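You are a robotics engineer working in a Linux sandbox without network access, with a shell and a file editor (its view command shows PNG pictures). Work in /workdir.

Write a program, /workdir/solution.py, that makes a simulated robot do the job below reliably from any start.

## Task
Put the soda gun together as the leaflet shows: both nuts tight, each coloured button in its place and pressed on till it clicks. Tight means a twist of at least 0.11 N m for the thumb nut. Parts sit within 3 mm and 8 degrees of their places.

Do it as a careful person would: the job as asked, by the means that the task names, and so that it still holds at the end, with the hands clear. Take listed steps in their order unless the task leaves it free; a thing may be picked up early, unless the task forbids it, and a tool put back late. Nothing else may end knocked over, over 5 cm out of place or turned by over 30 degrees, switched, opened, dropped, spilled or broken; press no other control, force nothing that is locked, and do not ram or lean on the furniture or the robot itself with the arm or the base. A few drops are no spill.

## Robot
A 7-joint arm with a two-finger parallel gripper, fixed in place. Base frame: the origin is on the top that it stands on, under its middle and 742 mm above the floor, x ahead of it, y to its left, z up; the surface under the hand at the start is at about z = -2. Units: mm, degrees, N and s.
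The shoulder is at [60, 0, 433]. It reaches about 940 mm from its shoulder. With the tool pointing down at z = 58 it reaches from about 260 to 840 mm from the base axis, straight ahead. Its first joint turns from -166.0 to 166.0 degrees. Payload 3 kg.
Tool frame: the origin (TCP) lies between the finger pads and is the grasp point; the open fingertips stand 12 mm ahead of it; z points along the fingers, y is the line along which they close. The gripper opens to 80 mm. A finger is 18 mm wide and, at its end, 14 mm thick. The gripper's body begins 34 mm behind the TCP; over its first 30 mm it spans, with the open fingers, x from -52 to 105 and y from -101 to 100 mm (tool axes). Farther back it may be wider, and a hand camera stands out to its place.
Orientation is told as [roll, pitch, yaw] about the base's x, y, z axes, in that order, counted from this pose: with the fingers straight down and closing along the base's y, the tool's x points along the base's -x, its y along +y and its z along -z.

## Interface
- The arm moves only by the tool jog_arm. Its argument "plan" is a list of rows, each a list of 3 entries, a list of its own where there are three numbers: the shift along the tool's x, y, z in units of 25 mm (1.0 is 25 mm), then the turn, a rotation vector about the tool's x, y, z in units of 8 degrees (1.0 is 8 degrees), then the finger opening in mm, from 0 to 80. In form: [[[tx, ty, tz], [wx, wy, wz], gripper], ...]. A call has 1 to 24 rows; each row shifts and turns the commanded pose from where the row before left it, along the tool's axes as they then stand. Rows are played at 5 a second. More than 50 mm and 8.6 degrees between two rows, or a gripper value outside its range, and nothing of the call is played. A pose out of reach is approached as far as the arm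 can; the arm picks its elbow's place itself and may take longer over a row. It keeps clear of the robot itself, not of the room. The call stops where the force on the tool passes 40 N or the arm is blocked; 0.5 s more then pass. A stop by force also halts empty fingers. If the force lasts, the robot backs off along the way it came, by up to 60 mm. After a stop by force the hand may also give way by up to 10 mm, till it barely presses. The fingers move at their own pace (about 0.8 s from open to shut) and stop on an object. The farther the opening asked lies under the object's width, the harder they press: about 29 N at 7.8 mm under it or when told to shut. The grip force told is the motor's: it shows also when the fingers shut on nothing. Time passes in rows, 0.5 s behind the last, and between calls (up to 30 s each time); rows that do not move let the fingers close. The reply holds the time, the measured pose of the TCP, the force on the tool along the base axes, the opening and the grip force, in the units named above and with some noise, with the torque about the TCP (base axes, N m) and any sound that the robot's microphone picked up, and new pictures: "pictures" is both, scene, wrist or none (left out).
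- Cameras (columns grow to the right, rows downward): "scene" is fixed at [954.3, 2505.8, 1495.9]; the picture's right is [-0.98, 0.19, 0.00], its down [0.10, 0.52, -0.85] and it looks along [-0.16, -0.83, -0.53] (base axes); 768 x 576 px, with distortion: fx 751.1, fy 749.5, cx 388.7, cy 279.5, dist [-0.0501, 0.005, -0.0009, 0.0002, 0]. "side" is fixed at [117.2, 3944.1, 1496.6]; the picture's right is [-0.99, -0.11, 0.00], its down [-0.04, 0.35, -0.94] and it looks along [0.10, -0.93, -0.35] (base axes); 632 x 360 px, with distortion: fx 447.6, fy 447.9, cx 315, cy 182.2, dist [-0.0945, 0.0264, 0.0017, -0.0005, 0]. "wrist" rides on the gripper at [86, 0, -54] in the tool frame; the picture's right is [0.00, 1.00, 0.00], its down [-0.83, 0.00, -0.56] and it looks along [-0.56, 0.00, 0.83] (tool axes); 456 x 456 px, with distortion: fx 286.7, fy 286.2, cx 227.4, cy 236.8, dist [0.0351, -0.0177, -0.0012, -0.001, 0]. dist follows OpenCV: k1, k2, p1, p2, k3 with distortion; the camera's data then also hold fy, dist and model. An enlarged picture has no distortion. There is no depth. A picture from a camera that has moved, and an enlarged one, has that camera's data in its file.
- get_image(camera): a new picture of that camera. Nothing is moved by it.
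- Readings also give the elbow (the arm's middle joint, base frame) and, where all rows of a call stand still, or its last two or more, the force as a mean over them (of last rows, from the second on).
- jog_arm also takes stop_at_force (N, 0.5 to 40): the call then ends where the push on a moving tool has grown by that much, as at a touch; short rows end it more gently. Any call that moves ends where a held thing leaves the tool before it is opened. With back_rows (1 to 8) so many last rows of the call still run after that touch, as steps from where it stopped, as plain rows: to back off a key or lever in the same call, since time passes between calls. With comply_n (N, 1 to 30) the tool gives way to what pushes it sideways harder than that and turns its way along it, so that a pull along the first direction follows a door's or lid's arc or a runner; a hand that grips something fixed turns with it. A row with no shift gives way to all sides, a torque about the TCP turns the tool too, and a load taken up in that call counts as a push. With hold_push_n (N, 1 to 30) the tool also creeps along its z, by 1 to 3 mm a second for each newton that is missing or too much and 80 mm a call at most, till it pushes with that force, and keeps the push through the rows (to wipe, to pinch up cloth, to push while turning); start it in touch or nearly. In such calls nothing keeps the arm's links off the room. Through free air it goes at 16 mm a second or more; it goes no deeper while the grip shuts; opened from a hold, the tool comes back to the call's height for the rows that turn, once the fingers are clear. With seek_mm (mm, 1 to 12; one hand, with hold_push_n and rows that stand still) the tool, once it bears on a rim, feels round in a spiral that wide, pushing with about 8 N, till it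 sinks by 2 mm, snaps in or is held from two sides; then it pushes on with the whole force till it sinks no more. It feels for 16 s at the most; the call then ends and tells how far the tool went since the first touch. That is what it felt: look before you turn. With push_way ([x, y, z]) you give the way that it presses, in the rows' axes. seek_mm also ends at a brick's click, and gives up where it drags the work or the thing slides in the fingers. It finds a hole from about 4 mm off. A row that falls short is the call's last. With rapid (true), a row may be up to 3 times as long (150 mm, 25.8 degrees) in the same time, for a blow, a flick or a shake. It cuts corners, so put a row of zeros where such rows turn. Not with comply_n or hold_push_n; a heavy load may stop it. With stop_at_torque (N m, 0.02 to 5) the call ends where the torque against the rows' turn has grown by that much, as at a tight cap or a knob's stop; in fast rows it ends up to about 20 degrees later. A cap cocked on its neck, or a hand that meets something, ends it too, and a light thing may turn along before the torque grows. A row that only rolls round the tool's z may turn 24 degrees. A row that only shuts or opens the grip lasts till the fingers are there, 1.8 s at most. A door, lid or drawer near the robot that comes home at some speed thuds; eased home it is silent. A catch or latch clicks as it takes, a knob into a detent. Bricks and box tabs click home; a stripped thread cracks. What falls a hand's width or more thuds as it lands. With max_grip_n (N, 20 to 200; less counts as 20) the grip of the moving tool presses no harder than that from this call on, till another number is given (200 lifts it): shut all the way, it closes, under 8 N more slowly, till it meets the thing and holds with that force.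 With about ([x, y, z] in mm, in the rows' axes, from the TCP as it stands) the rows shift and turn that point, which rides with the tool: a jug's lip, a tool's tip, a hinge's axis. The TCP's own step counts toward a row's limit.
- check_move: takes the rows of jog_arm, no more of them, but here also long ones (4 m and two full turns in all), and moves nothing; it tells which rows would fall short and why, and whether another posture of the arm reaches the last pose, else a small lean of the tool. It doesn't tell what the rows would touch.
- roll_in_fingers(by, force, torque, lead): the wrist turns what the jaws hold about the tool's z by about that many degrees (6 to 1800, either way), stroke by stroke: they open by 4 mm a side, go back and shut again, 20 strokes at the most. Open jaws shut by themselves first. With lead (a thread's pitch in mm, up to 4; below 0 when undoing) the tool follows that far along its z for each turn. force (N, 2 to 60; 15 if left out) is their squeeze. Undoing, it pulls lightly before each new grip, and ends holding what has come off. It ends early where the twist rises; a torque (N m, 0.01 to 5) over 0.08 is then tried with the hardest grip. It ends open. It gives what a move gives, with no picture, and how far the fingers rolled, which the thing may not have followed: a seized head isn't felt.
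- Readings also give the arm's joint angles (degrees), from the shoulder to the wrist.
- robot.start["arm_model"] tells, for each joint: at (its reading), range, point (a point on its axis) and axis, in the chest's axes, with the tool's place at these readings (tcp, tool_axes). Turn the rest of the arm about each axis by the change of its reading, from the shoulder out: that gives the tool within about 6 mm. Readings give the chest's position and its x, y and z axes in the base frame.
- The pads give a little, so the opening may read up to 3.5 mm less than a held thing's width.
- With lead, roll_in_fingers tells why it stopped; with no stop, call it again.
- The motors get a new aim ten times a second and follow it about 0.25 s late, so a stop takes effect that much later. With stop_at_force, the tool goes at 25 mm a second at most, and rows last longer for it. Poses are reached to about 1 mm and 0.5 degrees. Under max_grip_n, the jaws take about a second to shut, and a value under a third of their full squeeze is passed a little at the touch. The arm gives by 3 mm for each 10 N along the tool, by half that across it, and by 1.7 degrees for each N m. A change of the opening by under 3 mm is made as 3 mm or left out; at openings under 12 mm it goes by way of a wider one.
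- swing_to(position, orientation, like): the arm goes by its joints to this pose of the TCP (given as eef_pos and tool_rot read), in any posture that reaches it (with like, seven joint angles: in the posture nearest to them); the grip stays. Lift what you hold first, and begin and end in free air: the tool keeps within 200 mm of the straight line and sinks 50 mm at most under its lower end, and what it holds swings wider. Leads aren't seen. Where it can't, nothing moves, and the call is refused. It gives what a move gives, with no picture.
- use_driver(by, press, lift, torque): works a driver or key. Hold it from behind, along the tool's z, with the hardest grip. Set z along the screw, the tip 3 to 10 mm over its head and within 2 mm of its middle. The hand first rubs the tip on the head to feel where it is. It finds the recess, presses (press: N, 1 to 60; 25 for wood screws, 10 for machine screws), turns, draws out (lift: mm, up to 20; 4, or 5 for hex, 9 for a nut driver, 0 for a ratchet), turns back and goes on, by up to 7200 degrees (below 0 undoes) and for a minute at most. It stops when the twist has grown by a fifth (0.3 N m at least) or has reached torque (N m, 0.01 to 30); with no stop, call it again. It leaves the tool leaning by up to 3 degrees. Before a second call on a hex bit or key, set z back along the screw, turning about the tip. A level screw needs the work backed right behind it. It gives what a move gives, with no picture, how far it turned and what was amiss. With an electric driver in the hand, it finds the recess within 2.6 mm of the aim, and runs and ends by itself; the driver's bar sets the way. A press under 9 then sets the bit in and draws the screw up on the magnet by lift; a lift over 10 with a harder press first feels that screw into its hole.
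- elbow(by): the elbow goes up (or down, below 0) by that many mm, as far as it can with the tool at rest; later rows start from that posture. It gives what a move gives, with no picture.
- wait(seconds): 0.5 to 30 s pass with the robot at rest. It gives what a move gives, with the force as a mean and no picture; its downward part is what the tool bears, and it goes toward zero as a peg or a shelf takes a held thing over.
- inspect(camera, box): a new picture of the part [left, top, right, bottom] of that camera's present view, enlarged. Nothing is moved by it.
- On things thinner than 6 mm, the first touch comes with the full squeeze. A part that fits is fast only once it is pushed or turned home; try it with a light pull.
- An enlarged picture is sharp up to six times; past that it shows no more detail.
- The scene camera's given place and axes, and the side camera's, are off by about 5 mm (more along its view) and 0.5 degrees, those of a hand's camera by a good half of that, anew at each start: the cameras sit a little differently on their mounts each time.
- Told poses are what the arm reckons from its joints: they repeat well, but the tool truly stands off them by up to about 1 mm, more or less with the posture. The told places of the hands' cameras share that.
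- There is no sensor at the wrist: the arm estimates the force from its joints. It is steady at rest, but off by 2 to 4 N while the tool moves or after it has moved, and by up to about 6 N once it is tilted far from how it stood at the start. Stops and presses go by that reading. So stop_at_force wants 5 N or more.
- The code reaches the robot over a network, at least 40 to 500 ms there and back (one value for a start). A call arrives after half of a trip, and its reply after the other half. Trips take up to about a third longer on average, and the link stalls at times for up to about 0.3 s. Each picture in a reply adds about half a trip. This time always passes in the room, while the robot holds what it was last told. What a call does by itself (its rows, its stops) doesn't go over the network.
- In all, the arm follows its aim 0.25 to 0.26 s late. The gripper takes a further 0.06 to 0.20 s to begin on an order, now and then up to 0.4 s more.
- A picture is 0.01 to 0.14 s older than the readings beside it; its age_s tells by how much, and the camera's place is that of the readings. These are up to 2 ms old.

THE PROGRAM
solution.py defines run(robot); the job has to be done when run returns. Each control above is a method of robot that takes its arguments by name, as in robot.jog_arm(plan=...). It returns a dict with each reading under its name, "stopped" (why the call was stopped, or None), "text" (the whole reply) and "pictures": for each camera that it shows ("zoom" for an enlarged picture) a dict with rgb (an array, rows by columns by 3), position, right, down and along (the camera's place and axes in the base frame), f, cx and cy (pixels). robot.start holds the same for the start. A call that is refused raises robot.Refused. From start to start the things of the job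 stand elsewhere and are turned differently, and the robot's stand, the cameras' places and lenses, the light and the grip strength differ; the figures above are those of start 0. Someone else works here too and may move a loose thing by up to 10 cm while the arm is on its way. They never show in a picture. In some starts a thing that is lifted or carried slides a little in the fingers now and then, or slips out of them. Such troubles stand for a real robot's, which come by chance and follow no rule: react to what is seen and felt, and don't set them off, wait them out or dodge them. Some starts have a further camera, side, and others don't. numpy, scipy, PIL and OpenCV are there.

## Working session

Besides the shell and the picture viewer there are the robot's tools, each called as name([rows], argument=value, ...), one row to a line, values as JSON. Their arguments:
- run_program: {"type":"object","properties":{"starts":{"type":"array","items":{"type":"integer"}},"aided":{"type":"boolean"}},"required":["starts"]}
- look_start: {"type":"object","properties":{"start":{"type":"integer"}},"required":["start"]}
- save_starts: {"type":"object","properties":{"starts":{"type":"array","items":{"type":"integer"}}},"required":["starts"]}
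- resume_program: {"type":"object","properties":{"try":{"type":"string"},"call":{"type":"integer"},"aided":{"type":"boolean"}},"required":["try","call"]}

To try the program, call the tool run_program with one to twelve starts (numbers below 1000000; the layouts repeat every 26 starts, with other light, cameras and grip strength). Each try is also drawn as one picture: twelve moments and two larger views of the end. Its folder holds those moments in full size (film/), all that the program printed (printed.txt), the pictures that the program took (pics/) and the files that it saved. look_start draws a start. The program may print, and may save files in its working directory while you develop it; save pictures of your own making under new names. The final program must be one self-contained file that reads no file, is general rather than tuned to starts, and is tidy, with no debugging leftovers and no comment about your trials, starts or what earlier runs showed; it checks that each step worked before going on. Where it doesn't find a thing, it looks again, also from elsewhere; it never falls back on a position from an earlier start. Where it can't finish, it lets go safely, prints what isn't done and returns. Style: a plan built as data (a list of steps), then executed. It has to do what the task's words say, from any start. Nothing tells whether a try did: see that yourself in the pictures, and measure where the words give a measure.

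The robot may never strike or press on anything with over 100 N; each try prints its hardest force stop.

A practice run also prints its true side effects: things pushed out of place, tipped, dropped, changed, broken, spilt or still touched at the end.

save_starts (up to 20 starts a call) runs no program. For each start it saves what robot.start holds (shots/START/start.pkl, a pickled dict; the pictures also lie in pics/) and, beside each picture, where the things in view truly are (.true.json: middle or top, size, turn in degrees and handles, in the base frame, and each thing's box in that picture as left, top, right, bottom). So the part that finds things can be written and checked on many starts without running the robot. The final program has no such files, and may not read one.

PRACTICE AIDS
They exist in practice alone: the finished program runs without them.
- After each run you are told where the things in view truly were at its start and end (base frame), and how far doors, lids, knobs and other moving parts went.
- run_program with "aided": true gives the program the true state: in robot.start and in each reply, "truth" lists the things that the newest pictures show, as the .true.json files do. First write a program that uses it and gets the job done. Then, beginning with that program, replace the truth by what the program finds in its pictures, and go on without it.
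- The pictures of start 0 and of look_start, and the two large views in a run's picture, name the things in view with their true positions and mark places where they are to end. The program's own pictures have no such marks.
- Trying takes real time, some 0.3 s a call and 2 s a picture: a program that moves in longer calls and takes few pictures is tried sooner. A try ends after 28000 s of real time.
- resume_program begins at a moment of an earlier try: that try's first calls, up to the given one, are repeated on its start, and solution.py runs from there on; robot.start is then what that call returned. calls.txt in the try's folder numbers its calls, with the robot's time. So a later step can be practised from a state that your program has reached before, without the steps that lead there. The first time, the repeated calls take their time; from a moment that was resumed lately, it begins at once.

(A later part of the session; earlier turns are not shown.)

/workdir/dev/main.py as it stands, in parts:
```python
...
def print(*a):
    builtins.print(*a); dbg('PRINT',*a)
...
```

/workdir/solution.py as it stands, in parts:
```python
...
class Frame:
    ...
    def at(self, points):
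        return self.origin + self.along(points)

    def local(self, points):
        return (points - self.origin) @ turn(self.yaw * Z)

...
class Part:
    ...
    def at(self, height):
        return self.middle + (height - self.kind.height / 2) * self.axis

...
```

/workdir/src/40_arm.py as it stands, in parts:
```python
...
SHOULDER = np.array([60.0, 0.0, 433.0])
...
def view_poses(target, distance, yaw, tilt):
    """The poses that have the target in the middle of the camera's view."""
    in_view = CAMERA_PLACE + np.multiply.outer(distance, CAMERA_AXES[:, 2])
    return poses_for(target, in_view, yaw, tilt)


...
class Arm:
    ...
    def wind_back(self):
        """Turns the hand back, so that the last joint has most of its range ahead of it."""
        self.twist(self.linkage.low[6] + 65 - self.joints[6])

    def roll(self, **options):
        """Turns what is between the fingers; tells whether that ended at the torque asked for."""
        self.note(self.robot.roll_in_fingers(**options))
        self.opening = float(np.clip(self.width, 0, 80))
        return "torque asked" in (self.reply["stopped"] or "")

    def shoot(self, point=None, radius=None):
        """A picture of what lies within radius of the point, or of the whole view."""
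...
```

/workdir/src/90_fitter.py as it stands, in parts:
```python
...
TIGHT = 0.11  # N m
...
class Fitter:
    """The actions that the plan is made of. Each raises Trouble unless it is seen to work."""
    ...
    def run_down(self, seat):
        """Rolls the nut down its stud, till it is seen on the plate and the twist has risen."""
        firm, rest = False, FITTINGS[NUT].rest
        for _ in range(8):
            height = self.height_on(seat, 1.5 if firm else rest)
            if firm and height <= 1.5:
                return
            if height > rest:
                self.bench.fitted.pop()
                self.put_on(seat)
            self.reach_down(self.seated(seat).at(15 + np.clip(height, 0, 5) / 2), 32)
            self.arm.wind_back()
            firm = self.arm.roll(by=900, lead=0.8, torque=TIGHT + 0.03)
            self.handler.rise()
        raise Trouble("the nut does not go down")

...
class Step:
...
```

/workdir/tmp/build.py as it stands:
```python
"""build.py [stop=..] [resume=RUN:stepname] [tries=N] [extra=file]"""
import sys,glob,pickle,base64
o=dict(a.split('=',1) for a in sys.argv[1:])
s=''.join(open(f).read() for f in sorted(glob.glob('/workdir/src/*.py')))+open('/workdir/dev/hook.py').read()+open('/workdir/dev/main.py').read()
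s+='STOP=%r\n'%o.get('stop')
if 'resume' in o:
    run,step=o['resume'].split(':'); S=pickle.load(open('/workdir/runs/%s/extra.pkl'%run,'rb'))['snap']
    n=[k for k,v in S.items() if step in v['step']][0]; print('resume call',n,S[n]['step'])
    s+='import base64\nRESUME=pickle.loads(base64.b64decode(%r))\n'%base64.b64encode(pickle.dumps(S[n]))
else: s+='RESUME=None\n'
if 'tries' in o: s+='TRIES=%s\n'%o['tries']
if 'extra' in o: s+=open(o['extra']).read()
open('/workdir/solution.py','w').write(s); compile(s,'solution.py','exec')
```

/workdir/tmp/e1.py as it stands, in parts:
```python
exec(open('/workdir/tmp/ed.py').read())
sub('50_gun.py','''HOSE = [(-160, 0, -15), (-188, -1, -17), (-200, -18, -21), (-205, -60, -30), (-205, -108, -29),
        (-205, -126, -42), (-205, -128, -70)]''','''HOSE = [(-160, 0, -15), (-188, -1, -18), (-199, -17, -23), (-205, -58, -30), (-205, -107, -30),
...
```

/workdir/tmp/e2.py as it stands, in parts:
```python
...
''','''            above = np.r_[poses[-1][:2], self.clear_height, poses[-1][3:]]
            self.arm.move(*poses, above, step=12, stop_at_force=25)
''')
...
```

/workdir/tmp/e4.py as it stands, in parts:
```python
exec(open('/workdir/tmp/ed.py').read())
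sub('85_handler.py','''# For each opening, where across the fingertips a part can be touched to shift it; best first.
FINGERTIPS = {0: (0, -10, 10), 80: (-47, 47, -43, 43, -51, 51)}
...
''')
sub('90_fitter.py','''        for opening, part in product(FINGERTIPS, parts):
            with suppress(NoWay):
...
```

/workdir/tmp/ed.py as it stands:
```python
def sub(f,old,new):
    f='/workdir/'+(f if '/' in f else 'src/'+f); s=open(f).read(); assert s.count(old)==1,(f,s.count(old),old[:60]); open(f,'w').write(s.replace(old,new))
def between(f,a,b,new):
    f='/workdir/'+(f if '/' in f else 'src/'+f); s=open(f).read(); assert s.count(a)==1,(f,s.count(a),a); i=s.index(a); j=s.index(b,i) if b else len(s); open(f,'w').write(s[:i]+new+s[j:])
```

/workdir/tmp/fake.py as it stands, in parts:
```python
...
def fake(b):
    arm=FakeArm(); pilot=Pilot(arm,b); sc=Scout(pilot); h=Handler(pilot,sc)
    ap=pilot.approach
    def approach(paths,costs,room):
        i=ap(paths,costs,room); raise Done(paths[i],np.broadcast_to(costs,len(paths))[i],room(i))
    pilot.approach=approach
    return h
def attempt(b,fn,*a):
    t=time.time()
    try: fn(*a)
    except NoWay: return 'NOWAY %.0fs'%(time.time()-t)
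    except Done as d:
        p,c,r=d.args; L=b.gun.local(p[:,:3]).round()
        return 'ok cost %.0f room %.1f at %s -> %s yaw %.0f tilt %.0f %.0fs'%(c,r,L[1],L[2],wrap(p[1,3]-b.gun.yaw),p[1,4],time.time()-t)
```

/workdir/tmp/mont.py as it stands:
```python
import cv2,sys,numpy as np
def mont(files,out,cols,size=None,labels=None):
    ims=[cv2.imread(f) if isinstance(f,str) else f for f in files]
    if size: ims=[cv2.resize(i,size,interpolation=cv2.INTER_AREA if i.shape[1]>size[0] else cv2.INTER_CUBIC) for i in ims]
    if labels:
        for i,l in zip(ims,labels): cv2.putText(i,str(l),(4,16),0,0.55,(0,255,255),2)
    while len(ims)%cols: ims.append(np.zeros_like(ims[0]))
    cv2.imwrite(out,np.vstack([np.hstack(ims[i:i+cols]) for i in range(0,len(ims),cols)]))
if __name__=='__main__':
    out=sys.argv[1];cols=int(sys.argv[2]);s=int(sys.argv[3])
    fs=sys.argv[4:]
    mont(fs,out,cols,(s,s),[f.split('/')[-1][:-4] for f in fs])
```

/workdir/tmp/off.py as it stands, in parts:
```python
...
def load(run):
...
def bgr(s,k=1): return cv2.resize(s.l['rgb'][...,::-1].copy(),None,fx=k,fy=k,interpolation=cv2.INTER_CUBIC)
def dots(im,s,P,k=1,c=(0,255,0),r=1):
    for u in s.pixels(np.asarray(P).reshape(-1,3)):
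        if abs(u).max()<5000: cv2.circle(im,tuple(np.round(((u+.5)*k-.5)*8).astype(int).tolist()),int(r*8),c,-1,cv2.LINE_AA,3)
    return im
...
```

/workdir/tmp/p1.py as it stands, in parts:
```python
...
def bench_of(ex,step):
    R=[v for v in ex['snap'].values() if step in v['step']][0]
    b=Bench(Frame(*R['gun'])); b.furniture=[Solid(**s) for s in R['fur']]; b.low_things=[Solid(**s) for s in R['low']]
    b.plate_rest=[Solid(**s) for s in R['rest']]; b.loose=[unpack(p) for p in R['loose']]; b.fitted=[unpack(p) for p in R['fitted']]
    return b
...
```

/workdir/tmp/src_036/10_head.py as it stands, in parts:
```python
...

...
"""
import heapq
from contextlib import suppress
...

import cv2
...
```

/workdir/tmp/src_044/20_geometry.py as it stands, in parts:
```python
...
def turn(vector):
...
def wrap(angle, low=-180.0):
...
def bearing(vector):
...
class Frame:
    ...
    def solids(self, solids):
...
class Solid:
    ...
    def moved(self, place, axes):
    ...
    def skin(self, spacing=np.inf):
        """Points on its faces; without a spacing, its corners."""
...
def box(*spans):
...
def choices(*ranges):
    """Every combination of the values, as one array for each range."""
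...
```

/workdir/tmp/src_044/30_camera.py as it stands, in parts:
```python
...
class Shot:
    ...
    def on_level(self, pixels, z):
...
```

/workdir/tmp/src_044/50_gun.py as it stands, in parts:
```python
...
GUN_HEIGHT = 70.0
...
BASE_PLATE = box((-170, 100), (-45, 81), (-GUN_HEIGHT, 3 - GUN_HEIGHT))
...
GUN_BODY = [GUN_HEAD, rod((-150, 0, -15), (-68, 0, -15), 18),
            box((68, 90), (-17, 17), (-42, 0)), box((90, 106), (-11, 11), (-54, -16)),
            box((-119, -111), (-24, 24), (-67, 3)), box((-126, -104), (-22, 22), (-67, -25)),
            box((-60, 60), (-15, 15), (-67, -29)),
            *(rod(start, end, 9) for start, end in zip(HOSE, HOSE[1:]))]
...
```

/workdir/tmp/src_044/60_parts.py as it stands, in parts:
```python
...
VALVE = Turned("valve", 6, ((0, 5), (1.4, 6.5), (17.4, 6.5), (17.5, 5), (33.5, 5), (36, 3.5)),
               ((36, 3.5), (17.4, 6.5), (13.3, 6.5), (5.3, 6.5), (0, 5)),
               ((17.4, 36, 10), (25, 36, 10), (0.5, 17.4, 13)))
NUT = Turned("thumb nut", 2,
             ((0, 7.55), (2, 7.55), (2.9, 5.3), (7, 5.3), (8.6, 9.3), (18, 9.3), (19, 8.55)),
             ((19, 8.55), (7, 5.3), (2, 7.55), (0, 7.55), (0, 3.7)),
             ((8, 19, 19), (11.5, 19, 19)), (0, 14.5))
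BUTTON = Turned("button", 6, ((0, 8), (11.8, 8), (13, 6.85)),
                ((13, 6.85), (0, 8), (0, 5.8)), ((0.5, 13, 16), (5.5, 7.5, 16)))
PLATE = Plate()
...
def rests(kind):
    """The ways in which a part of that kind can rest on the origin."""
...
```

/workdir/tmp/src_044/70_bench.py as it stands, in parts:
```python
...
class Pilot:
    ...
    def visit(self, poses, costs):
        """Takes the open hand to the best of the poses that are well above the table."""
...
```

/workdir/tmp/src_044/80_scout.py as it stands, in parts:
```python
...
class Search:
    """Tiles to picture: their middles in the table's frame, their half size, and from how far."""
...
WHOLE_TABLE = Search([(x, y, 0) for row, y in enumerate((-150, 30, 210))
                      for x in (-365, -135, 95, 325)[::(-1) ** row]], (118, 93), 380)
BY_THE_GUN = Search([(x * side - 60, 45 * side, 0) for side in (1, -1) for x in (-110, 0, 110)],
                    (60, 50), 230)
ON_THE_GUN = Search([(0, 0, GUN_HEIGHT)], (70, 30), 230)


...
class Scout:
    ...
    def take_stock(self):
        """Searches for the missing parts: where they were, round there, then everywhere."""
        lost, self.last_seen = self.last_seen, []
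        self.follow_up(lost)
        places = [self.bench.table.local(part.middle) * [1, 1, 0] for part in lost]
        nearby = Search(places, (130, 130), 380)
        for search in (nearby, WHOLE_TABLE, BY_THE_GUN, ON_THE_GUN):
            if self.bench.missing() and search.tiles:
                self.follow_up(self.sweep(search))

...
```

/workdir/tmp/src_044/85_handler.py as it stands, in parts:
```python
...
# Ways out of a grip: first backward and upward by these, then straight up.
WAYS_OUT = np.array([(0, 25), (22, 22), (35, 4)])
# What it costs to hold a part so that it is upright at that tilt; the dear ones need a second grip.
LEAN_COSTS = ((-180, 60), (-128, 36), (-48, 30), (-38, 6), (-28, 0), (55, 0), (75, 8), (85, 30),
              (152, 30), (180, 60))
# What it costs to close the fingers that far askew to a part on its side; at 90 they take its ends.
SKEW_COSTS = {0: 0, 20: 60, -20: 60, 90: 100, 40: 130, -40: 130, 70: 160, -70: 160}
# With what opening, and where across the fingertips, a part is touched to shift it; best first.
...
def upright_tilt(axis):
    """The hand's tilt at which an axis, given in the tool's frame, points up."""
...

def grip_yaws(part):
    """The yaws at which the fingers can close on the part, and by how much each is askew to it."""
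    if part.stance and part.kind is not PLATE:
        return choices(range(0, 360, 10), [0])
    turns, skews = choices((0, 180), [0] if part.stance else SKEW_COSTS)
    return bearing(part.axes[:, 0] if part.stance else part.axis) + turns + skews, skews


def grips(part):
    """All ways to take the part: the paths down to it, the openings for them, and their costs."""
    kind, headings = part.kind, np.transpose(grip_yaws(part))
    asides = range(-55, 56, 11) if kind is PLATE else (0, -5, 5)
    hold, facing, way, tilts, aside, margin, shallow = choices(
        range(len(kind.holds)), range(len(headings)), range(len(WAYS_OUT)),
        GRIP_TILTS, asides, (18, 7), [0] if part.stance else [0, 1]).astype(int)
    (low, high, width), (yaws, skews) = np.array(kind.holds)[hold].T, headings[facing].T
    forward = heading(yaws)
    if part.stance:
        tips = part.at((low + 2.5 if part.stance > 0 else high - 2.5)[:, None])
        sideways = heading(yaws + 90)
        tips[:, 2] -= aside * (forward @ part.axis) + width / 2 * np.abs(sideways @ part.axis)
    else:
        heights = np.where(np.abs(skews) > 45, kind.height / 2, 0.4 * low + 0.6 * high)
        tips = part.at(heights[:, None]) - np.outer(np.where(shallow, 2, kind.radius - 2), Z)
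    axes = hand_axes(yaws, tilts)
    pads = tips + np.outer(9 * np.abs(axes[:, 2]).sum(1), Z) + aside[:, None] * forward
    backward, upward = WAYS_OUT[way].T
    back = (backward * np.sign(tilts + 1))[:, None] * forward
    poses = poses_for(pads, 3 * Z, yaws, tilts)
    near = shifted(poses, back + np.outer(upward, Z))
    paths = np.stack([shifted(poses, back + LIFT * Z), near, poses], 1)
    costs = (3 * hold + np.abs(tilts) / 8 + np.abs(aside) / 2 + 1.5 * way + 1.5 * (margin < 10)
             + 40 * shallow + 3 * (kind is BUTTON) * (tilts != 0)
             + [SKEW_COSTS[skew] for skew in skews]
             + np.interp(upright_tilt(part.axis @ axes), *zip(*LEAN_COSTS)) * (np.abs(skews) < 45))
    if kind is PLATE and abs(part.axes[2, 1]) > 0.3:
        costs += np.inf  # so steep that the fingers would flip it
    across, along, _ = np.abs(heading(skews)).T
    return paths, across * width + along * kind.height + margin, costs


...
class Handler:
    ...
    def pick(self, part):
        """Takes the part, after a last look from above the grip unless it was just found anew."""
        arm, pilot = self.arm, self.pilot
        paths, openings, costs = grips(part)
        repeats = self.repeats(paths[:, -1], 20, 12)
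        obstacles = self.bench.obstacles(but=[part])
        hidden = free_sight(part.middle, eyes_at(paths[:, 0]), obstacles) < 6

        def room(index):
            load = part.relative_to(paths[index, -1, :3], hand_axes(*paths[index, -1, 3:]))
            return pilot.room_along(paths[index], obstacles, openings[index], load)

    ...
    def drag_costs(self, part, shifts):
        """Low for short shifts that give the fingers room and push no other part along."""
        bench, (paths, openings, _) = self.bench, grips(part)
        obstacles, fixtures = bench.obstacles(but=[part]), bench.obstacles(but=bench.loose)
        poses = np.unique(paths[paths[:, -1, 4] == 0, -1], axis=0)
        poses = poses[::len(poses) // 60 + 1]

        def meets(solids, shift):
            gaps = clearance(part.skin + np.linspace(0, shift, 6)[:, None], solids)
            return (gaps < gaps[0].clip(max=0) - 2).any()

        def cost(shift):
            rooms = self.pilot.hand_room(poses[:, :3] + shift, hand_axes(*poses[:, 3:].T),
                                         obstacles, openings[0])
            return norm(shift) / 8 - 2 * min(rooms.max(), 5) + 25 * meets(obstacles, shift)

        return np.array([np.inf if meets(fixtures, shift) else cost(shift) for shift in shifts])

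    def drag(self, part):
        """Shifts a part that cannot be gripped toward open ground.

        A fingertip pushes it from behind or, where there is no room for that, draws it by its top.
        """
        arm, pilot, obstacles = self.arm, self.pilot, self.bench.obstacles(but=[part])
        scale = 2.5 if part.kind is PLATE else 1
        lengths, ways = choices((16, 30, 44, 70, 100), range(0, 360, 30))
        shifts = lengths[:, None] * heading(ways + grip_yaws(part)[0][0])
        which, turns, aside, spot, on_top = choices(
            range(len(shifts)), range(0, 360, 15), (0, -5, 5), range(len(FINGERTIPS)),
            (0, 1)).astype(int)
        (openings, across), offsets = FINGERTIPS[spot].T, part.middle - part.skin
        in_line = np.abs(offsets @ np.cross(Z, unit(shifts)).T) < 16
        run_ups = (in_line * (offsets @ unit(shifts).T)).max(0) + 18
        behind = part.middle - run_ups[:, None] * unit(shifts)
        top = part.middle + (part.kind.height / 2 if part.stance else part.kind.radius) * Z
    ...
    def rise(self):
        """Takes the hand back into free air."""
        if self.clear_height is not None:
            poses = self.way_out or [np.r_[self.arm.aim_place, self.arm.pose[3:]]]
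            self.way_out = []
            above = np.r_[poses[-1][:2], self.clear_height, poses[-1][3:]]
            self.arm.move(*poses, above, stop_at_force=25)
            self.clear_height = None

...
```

```bash
cd /workdir && cp tmp/final_044.py solution.py && cat > tmp/u1.py <<'E'
exec(open('/workdir/tmp/off.py').read())
C=[]
for r in glob.glob('runs/04[0-3]*')+glob.glob('runs/03[1-6]*'):
    try: S,ex,gun=load(r[5:])
    except Exception: continue
    if gun is None: continue
    best={}
    for i,s in enumerate(S):
        l=s._l; e=gun.local(np.array(l['position'])); A=np.stack([l[k] for k in('right','down','along')],1)
        for x in (-100,-20,60):
            P=(gun.at([[x-45,0,-60],[x+45,0,-60]])-l['position'])@A; u=np.array([l['cx'],l['cy']])+l['f']*P[:,:2]/P[:,2:]
            d=e-[x,0,-60]; k=(x,d[1]>0); sc=abs(d[1])/d[2]-norm(d)/600
            if (P[:,2]>0).all() and (u>0).all() and (u<456).all() and sc>best.get(k,(-9,))[0]: best[k]=(sc,r[5:],i)
    C+=[(k,)+v for k,v in best.items()]
pickle.dump(C,open('tmp/u1.pkl','wb'))
ims=[];lab=[]
for side in (False,True):
  for x in (-100,-20,60):
    _,sc,r,i=max((c for c in C if c[0]==(x,side)),key=lambda c:c[1]); S,ex,gun=load(r); s=S[i]
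    ims.append(bgr(s)); lab.append('%s %d'%(r,i)); print(r,i,gun.local(s.eye))
mont(ims,'tmp/a.png',3,(456,456),lab)
E
python3 tmp/u1.py
```

```text
042_start433 200 [  75.98 -203.26    9.83]
041_start431 166 [  -3.15 -224.93   57.44]
042_start213 293 [ 167.39 -200.9     9.18]
042_start244 230 [-244.58  175.17   27.12]
042_start337 91 [-15.23 196.58  10.02]
036_start336 113 [ 17.92 509.04 161.57]
```

View /workdir/tmp/a.png

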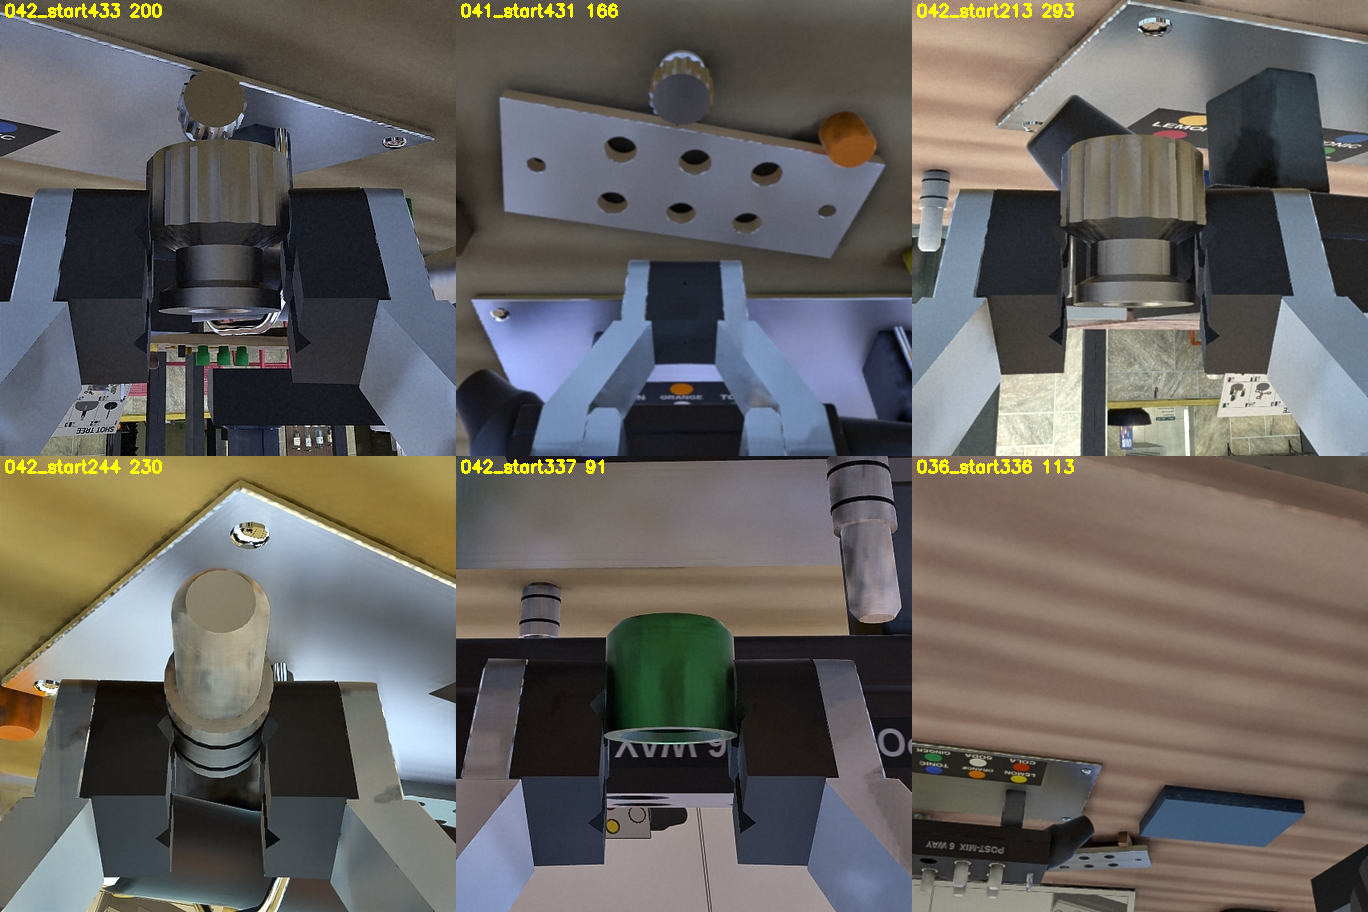

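```bash
cd /workdir && cat > tmp/under.py <<'E'

def low(f):
    g=f.bench.gun
    for x,az in [(x,az) for az in (90,50,130,-90,-50,-130) for x in (50,-100)]:
        d,t,dy=choices((230,300,380),(-32,-26,-20,-10),(0,-10,10))
        with suppress(NoWay):
            p=g.at([x,0,-50]); f.pilot.visit(view_poses(p,d,g.yaw+az+180+dy,t),d/100+t/4+abs(dy)/10); f.arm.shoot(p,80)
def make_plan(): return [Step('find the gun',Fitter.find_gun),Step('low',low)]
E
python3 tmp/build.py tries=2 extra=tmp/under.py
```

```text
(no output)
```

run_program(starts=[525,368], aided=true)

```text
start 525: the program ran to its end; ended at 124 s after 90 calls; force stops 0; side effects: none; picture: runs/046_start525/film.png
truly, at the start (base frame, mm): valve middle [646.0, 321.0, 18.0], turned -63.0 degrees; valve middle [494.0, 375.0, 18.0], turned -112.0 degrees; valve middle [721.0, 477.0, 18.0], turned -20.0 degrees; valve middle [372.0, 515.0, 18.0], turned -166.0 degrees; valve middle [649.0, 138.0, 18.0], turned -30.0 degrees; valve middle [401.0, 412.0, 18.0], turned 89.0 degrees; button plate middle [687.0, 244.0, 18.0], turned -112.0 degrees; thumb nut middle [565.0, 182.0, 9.0], turned -149.0 degrees; thumb nut middle [240.0, 62.0, 9.0], turned -132.0 degrees; red button middle [336.0, -125.0, 6.0], turned -29.0 degrees; yellow button middle [498.0, -13.0, 6.0], turned -37.0 degrees; white button middle [340.0, -13.0, 6.0], turned 52.0 degrees; orange button middle [423.0, 56.0, 6.0], turned 176.0 degrees; green button middle [282.0, -18.0, 6.0], turned 16.0 degrees; blue button middle [351.0, 296.0, 6.0], turned 25.0 degrees; plate rest middle [687.0, 244.0, 7.0], turned -112.0 degrees
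truly, at the end (base frame, mm): valve middle [646.0, 321.0, 18.0], turned -63.0 degrees; valve middle [494.0, 375.0, 18.0], turned -112.0 degrees; valve middle [721.0, 477.0, 18.0], turned -20.0 degrees; valve middle [372.0, 515.0, 18.0], turned -166.0 degrees; valve middle [649.0, 138.0, 18.0], turned -30.0 degrees; valve middle [401.0, 412.0, 18.0], turned 89.0 degrees; button plate middle [687.0, 244.0, 18.0], turned -112.0 degrees; thumb nut middle [565.0, 182.0, 9.0], turned -149.0 degrees; thumb nut middle [240.0, 62.0, 9.0], turned -132.0 degrees; red button middle [336.0, -125.0, 6.0], turned -29.0 degrees; yellow button middle [498.0, -13.0, 6.0], turned -37.0 degrees; white button middle [340.0, -13.0, 6.0], turned 52.0 degrees; orange button middle [423.0, 56.0, 6.0], turned 176.0 degrees; blue button middle [351.0, 296.0, 6.0], turned 25.0 degrees; leaflet middle [707.0, -34.0, 127.0], turned -130.0 degrees; plate rest middle [687.0, 244.0, 7.0], turned -112.0 degrees
The soda gun is put together.

start 368: the program ran to its end; ended at 140 s after 91 calls; force stops 0; side effects: none; picture: runs/046_start368/film.png
truly, at the start (base frame, mm): valve middle [168.0, 355.0, 10.0], turned -178.0 degrees; valve middle [498.0, 371.0, 10.0], turned -144.0 degrees; valve middle [459.0, 294.0, 10.0], turned 86.0 degrees; valve middle [416.0, 101.0, 10.0], turned 92.0 degrees; valve middle [464.0, 333.0, 10.0], turned 115.0 degrees; button plate middle [305.0, 333.0, 8.0], turned -5.0 degrees; thumb nut middle [297.0, 62.0, 1.0], turned -71.0 degrees; thumb nut middle [793.0, 231.0, 1.0], turned 40.0 degrees; red button middle [798.0, 337.0, -2.0], turned -124.0 degrees; yellow button middle [534.0, 378.0, -2.0], turned 78.0 degrees;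 white button middle [727.0, 92.0, -2.0], turned 102.0 degrees; orange button middle [518.0, 54.0, -2.0], turned -49.0 degrees; green button middle [552.0, 99.0, -2.0], turned -9.0 degrees; blue button middle [514.0, 322.0, -2.0], turned 132.0 degrees; leaflet middle [417.0, 561.0, 134.0], turned -4.0 degrees; plate rest middle [305.0, 333.0, -2.0], turned -5.0 degrees
truly, at the end (base frame, mm): 
The soda gun is put together.
```

```bash
cd /workdir && cat > tmp/u2.py <<'E'
exec(open('/workdir/tmp/off.py').read())
ims=[];lab=[]
def wire(im,s,solid,c):
    P=solid.skin()
    for i,j in combinations(range(8),2):
        if bin(i^j).count('1')==1: dots(im,s,np.linspace(P[i],P[j],int(norm(P[i]-P[j])/2)+2),c=c,r=.5)
S,ex,gun=load('046_start'+sys.argv[1])
for i,s in enumerate(S):
    if s.tag=='low':
        im=bgr(s); print(i,gun.local(s.eye).round())
        for q in gun.solids(GUN_BODY[:int(sys.argv[2])]+[BASE_PLATE]):
            if not q.radius: wire(im,s,q,(0,255,0))
        ims.append(im[::-1,::-1].copy()); lab.append(str(i))
mont(ims,'tmp/a.png',4,(400,400),lab)
E
python3 tmp/u2.py 525 6
```

```text
13 [ 52. 216.  43.]
14 [-98. 205.  65.]
15 [190. 164.  42.]
16 [ 40. 165.  43.]
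17 [-57. 188.  42.]
18 [-238.  167.   43.]
19 [  48. -216.   43.]
20 [-102. -216.   42.]
21 [ 188. -167.   42.]
22 [  38. -167.   42.]
23 [ -90. -165.   43.]
24 [-240. -165.   43.]
```

View /workdir/tmp/a.png

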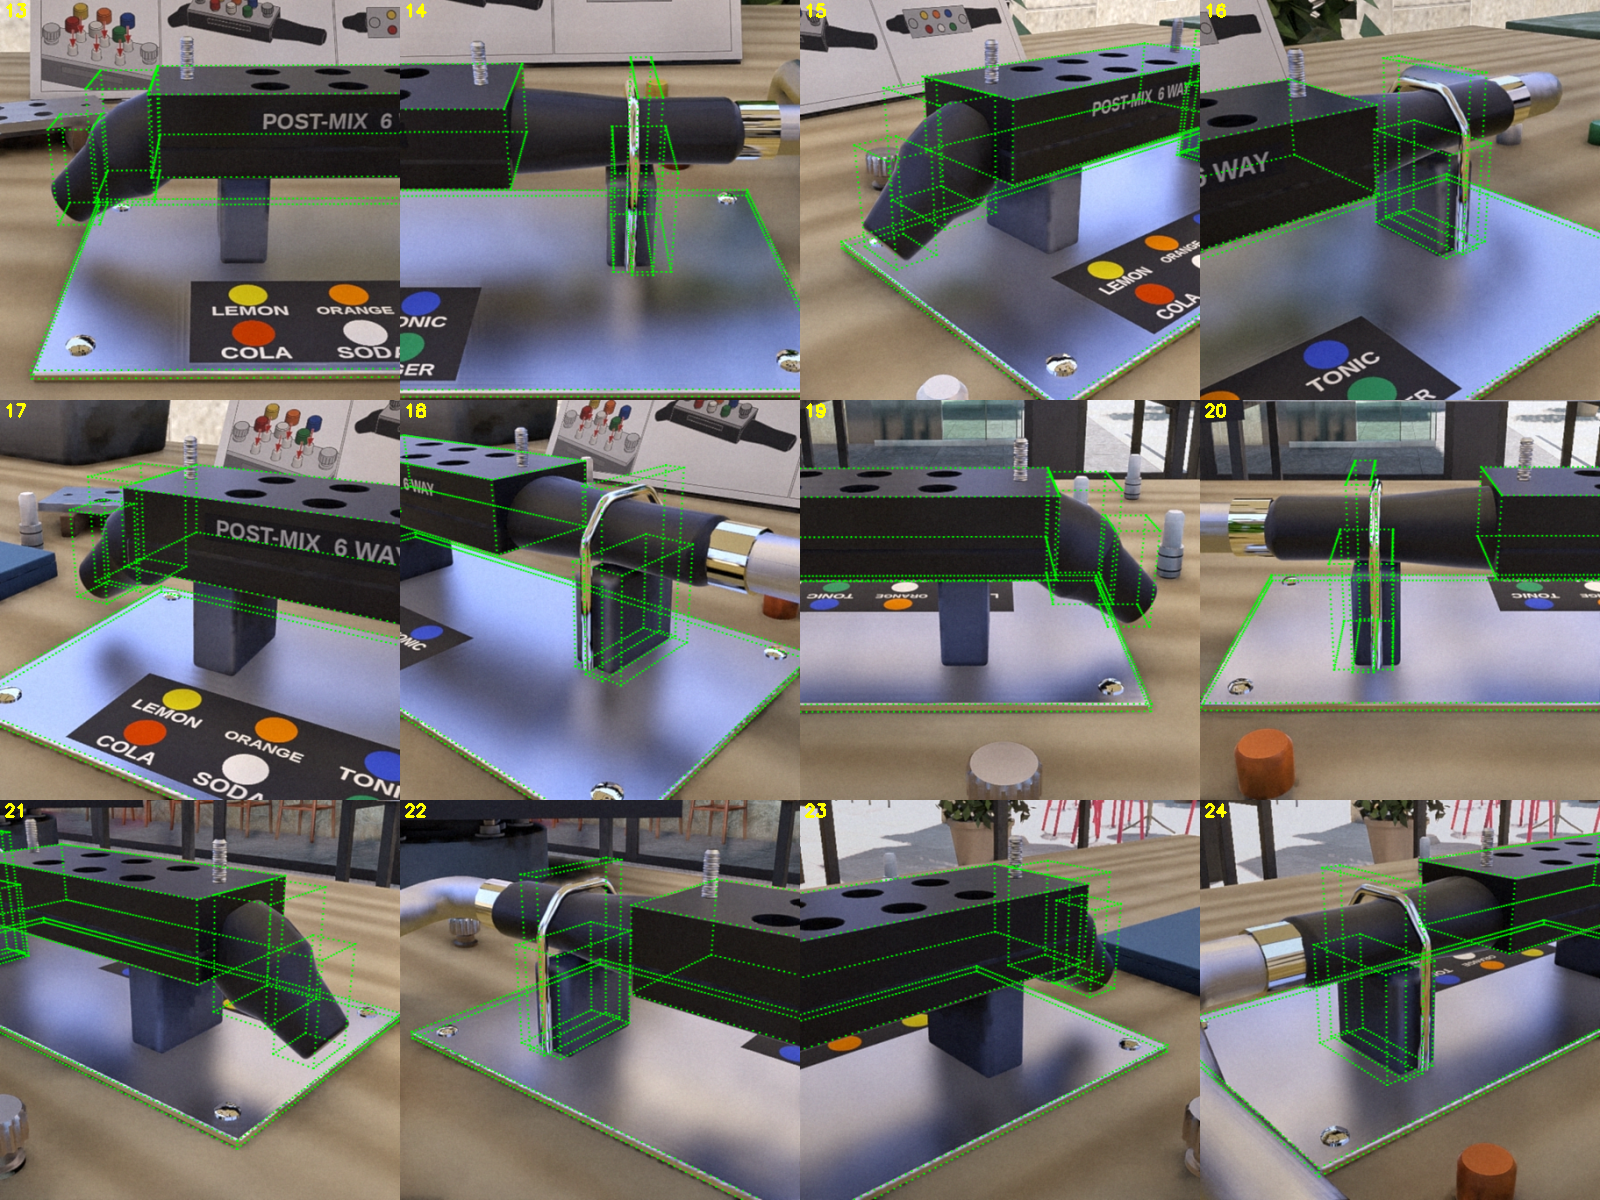

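```bash
cd /workdir; ls -l --time-style=full-iso runs/044_start52[05]/printed.txt tmp/src_044/10_head.py | cut -c25-; cat > tmp/u3.py <<'E'
exec(open('/workdir/tmp/off.py').read())
S,ex,gun=load('046_start525')
for i,pts in ((13,[(222,263),(267,263)]),(19,[(141,265),(187,265)]),(15,[(190,222),(254,253),(280,242)]),(21,[(133,238),(163,253),(222,220)]),(14,[(208,266),(254,266)]),(20,[(153,265),(199,265)])):
    px=455-((np.array(pts)+.5)*456/400-.5); print(i,gun.local(S[i].on_level(px,gun.origin[2]-67))[:,:2].round(1).tolist())
E
python3 tmp/u3.py
```

```text
   30 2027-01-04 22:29:39.904853542 +0000 runs/044_start520/printed.txt
 1003 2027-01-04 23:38:26.702847529 +0000 runs/044_start525/printed.txt
  865 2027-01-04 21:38:06.439589955 +0000 tmp/src_044/10_head.py
13 [[42.6, 18.9], [25.4, 19.0]]
19 [[26.0, -17.8], [43.6, -17.9]]
15 [[40.6, -19.7], [39.9, 19.6], [24.8, 19.7]]
21 [[24.0, -15.7], [42.9, -17.5], [41.6, 22.4]]
14 [[-102.1, 18.3], [-120.0, 18.4]]
20 [[-119.0, -18.8], [-101.4, -18.8]]
```

```bash
cd /workdir && cat > tmp/e5.py <<'E'
exec(open('/workdir/tmp/ed.py').read())
sub('50_gun.py','''box((-126, -104), (-22, 22), (-67, -25)),
            box((-60, 60), (-15, 15), (-67, -29)),''','''box((-121, -101), (-21, 21), (-67, -25)),
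            box((24, 44), (-21, 21), (-67, -29)),''')
sub('80_scout.py','''ON_THE_GUN = Search([(0, 0, GUN_HEIGHT)], (70, 30), 230)
''','''UNDER_THE_GUN = Search([(x, 0, 0) for x in (-150, -70, -10, 75)], (35, 30), 200)
ON_THE_GUN = Search([(0, 0, GUN_HEIGHT)], (70, 30), 230)
''')
sub('80_scout.py','(nearby, WHOLE_TABLE, BY_THE_GUN, ON_THE_GUN)','(nearby, WHOLE_TABLE, BY_THE_GUN, UNDER_THE_GUN, ON_THE_GUN)')
sub('85_handler.py','(22, 22), (35, 4)])','(22, 22), (35, 4), (55, 2)])')
sub('85_handler.py','SKEW_COSTS = {0: 0, 20: 60, -20: 60, 90: 100, 40: 130, -40: 130, 70: 160, -70: 160}','SKEW_COSTS = ((0, 0), (20, 60), (40, 130), (55, 200), (70, 160), (90, 100))')
between('85_handler.py','def grip_yaws(part):','    asides = ','''def grip_yaws(part, gun):
    """The yaws at which the fingers can close on the part, and by how much each is askew to it.

    Among them are those square to the gun, at which the fingers get farthest under it.
    """
    if part.kind is PLATE:
        return choices(bearing(part.axes[:, 0]) + np.array([0, 180]), [0])
    if part.stance:
        return choices(gun.yaw + np.arange(0, 360, 10), [0])
    along, turns = bearing(part.axis), choices((0, 180), (0, 20, -20, 40, -40, 70, -70, 90)).sum(0)
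    yaws = np.r_[along + turns, gun.yaw + np.arange(0, 360, 90)]
    return yaws, np.abs(wrap(2 * (yaws - along))) / 2


def grips(part, gun):
    """All ways to take the part: the paths down to it, the openings for them, and their costs."""
    kind, headings = part.kind, np.transpose(grip_yaws(part, gun))
''')
sub('85_handler.py','np.where(np.abs(skews) > 45, kind','np.where(skews > 45, kind')
sub('85_handler.py','''             + [SKEW_COSTS[skew] for skew in skews]
             + np.interp(upright_tilt(part.axis @ axes), *zip(*LEAN_COSTS)) * (np.abs(skews) < 45))''','''             + np.interp(skews, *zip(*SKEW_COSTS))
             + np.interp(upright_tilt(part.axis @ axes), *zip(*LEAN_COSTS)) * (skews < 45))''')
sub('85_handler.py','paths, openings, costs = grips(part)','paths, openings, costs = grips(part, self.bench.gun)')
sub('85_handler.py','self.bench, grips(part)','self.bench, grips(part, self.bench.gun)')
sub('85_handler.py','grip_yaws(part)[0][0]','grip_yaws(part, self.bench.gun)[0][0]')
sub('85_handler.py','above, stop_at_force=25','above, step=12, stop_at_force=25')
sub('90_fitter.py','''            self.arm.wind_back()
            firm = self.arm.roll(by=900, lead=0.8, torque=TIGHT + 0.03)
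''','''            firm = self.arm.roll(by=900, lead=0.8, torque=TIGHT + 0.03)
            self.arm.wind_back()
''')
E
python3 tmp/e5.py; awk 'length>100' src/*.py; cat > tmp/f3.py <<'E'
exec(open('/workdir/tmp/fake.py').read())
run=sys.argv[1]; S,ex,gun=load(run); b=bench_of(ex,'put on the green'); b.loose=[]
print(run,gun.local(SHOULDER)); R=np.random.default_rng(int(sys.argv[2]))
for k in range(14):
    kind=(BUTTON,BUTTON,BUTTON,NUT,VALVE)[k%5]; rs=rests(kind); r=rs[0] if k%4==0 and kind is not VALVE else rs[R.integers(2,38)]
    xy=[R.uniform(-88,12),R.choice((-1,1))*R.uniform(0,28),3]; p=r.moved(b.table.at(xy),turn((gun.yaw+R.uniform(0,10))*Z)); b.loose=[p]
    print(kind.name,p.stance,np.round(xy[:2]),'%.0f'%wrap(bearing(p.axis)-gun.yaw),attempt(b,fake(b).pick,p),flush=True)
E
python3 tmp/f3.py 043_start366 1 > tmp/o1.txt & python3 tmp/f3.py 043_start368 2 > tmp/o2.txt; wait; cat tmp/o1.txt tmp/o2.txt
```

```text
Still running in the background as job /tmp/bash_jobs.1000/700cf1ed04d6 (pid 16235).
```

```bash
cd /workdir; cat /tmp/bash_jobs.1000/700cf1ed04d6/rc 2>/dev/null; echo ---; cat tmp/o1.txt | tail -50; echo ---; cat tmp/o2.txt | tail -50; cat tmp/f3.py; cat tmp/e5.py
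```

```text
---
043_start366 [-393.14  121.1   370.59]
button 1 [-37.   4.] -48 NOWAY 80s
button 0 [-57.  23.] -16 ok cost 161 room 2.0 at [-57.  47. -28.] -> [-57.  25. -50.] yaw 90 tilt 45 50s
button 0 [-33. -21.] 155 ok cost 174 room 1.9 at [-35. -45. -29.] -> [-33. -23. -51.] yaw -95 tilt 52 62s
thumb nut 0 [-55.  -8.] 5 NOWAY 90s
valve 0 [-75.  -6.] -77 ok cost 63 room 2.0 at [-72. -61. -47.] -> [-72. -26. -51.] yaw -90 tilt 52 11s
button 0 [-13. -14.] 150 ok cost 205 room 2.0 at [-13. -43. -29.] -> [-13. -21. -51.] yaw -90 tilt 52 76s
button 0 [  8. -15.] 103 NOWAY 92s
button 0 [-72. -14.] -99 ok cost 51 room 0.9 at [-72. -45. -29.] -> [-72. -23. -51.] yaw -90 tilt 52 8s
thumb nut 1 [-26.  22.] -48 ok cost 14 room 2.2 at [-26.  51. -20.] -> [-26.  29. -42.] yaw 90 tilt 52 74s
valve 0 [-84.  15.] -85 NOWAY 127s
button 0 [-24. -24.] 136 ok cost 170 room 2.0 at [-24. -48. -28.] -> [-24. -26. -50.] yaw -90 tilt 38 53s
button 0 [ -4. -14.] -75 ok cost 69 room 0.6 at [ -4. -45. -29.] -> [ -4. -23. -51.] yaw -90 tilt 52 17s
button 1 [-13. -23.] -48 ok cost 15 room 3.0 at [-13. -52. -27.] -> [-13. -30. -49.] yaw -90 tilt 38 52s
---
043_start368 [417.55 178.16 371.42]
button 1 [-62. -23.] 173 ok cost 15 room 3.0 at [-62. -52. -27.] -> [-62. -30. -49.] yaw -90 tilt 38 54s
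button 0 [-28.   5.] 101 NOWAY 87s
button 0 [-61. -16.] -98 ok cost 38 room 0.9 at [-65. -46. -28.] -> [-62. -24. -50.] yaw -98 tilt 45 7s
thumb nut 0 [-45.  12.] -124 NOWAY 89s
valve 0 [ 9. 11.] -118 NOWAY 139s
button 0 [-53.  25.] -112 ok cost 103 room 2.0 at [-53.  48. -28.] -> [-54.  26. -50.] yaw 88 tilt 45 22s
button 0 [-56.  13.] -173 ok cost 116 room 2.0 at [-60.  42. -29.] -> [-57.  20. -51.] yaw 97 tilt 52 31s
button 0 [-77.  -6.] -21 NOWAY 80s
thumb nut 1 [-20. -24.] 173 ok cost 13 room 2.5 at [-20. -53. -20.] -> [-20. -31. -42.] yaw -90 tilt 45 69s
valve 0 [-36. -17.] 169 ok cost 147 room 2.0 at [-36. -46. -28.] -> [-36. -24. -50.] yaw -90 tilt 45 74s
button 0 [  1. -17.] 78 NOWAY 91s
exec(open('/workdir/tmp/fake.py').read())
run=sys.argv[1]; S,ex,gun=load(run); b=bench_of(ex,'put on the green'); b.loose=[]
print(run,gun.local(SHOULDER)); R=np.random.default_rng(int(sys.argv[2]))
for k in range(14):
    kind=(BUTTON,BUTTON,BUTTON,NUT,VALVE)[k%5]; rs=rests(kind); r=rs[0] if k%4==0 and kind is not VALVE else rs[R.integers(2,38)]
    xy=[R.uniform(-88,12),R.choice((-1,1))*R.uniform(0,28),3]; p=r.moved(b.table.at(xy),turn((gun.yaw+R.uniform(0,10))*Z)); b.loose=[p]
    print(kind.name,p.stance,np.round(xy[:2]),'%.0f'%wrap(bearing(p.axis)-gun.yaw),attempt(b,fake(b).pick,p),flush=True)
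exec(open('/workdir/tmp/ed.py').read())
sub('50_gun.py','''box((-126, -104), (-22, 22), (-67, -25)),
            box((-60, 60), (-15, 15), (-67, -29)),''','''box((-121, -101), (-21, 21), (-67, -25)),
            box((24, 44), (-21, 21), (-67, -29)),''')
sub('80_scout.py','''ON_THE_GUN = Search([(0, 0, GUN_HEIGHT)], (70, 30), 230)
''','''UNDER_THE_GUN = Search([(x, 0, 0) for x in (-150, -70, -10, 75)], (35, 30), 200)
ON_THE_GUN = Search([(0, 0, GUN_HEIGHT)], (70, 30), 230)
''')
sub('80_scout.py','(nearby, WHOLE_TABLE, BY_THE_GUN, ON_THE_GUN)','(nearby, WHOLE_TABLE, BY_THE_GUN, UNDER_THE_GUN, ON_THE_GUN)')
sub('85_handler.py','(22, 22), (35, 4)])','(22, 22), (35, 4), (55, 2)])')
sub('85_handler.py','SKEW_COSTS = {0: 0, 20: 60, -20: 60, 90: 100, 40: 130, -40: 130, 70: 160, -70: 160}','SKEW_COSTS = ((0, 0), (20, 60), (40, 130), (55, 200), (70, 160), (90, 100))')
between('85_handler.py','def grip_yaws(part):','    asides = ','''def grip_yaws(part, gun):
    """The yaws at which the fingers can close on the part, and by how much each is askew to it.

    Among them are those square to the gun, at which the fingers get farthest under it.
    """
    if part.kind is PLATE:
        return choices(bearing(part.axes[:, 0]) + np.array([0, 180]), [0])
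    if part.stance:
        return choices(gun.yaw + np.arange(0, 360, 10), [0])
    along, turns = bearing(part.axis), choices((0, 180), (0, 20, -20, 40, -40, 70, -70, 90)).sum(0)
    yaws = np.r_[along + turns, gun.yaw + np.arange(0, 360, 90)]
    return yaws, np.abs(wrap(2 * (yaws - along))) / 2


def grips(part, gun):
    """All ways to take the part: the paths down to it, the openings for them, and their costs."""
    kind, headings = part.kind, np.transpose(grip_yaws(part, gun))
''')
sub('85_handler.py','np.where(np.abs(skews) > 45, kind','np.where(skews > 45, kind')
sub('85_handler.py','''             + [SKEW_COSTS[skew] for skew in skews]
             + np.interp(upright_tilt(part.axis @ axes), *zip(*LEAN_COSTS)) * (np.abs(skews) < 45))''','''             + np.interp(skews, *zip(*SKEW_COSTS))
             + np.interp(upright_tilt(part.axis @ axes), *zip(*LEAN_COSTS)) * (skews < 45))''')
sub('85_handler.py','paths, openings, costs = grips(part)','paths, openings, costs = grips(part, self.bench.gun)')
sub('85_handler.py','self.bench, grips(part)','self.bench, grips(part, self.bench.gun)')
sub('85_handler.py','grip_yaws(part)[0][0]','grip_yaws(part, self.bench.gun)[0][0]')
sub('85_handler.py','above, stop_at_force=25','above, step=12, stop_at_force=25')
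sub('90_fitter.py','''            self.arm.wind_back()
            firm = self.arm.roll(by=900, lead=0.8, torque=TIGHT + 0.03)
''','''            firm = self.arm.roll(by=900, lead=0.8, torque=TIGHT + 0.03)
            self.arm.wind_back()
''')
```

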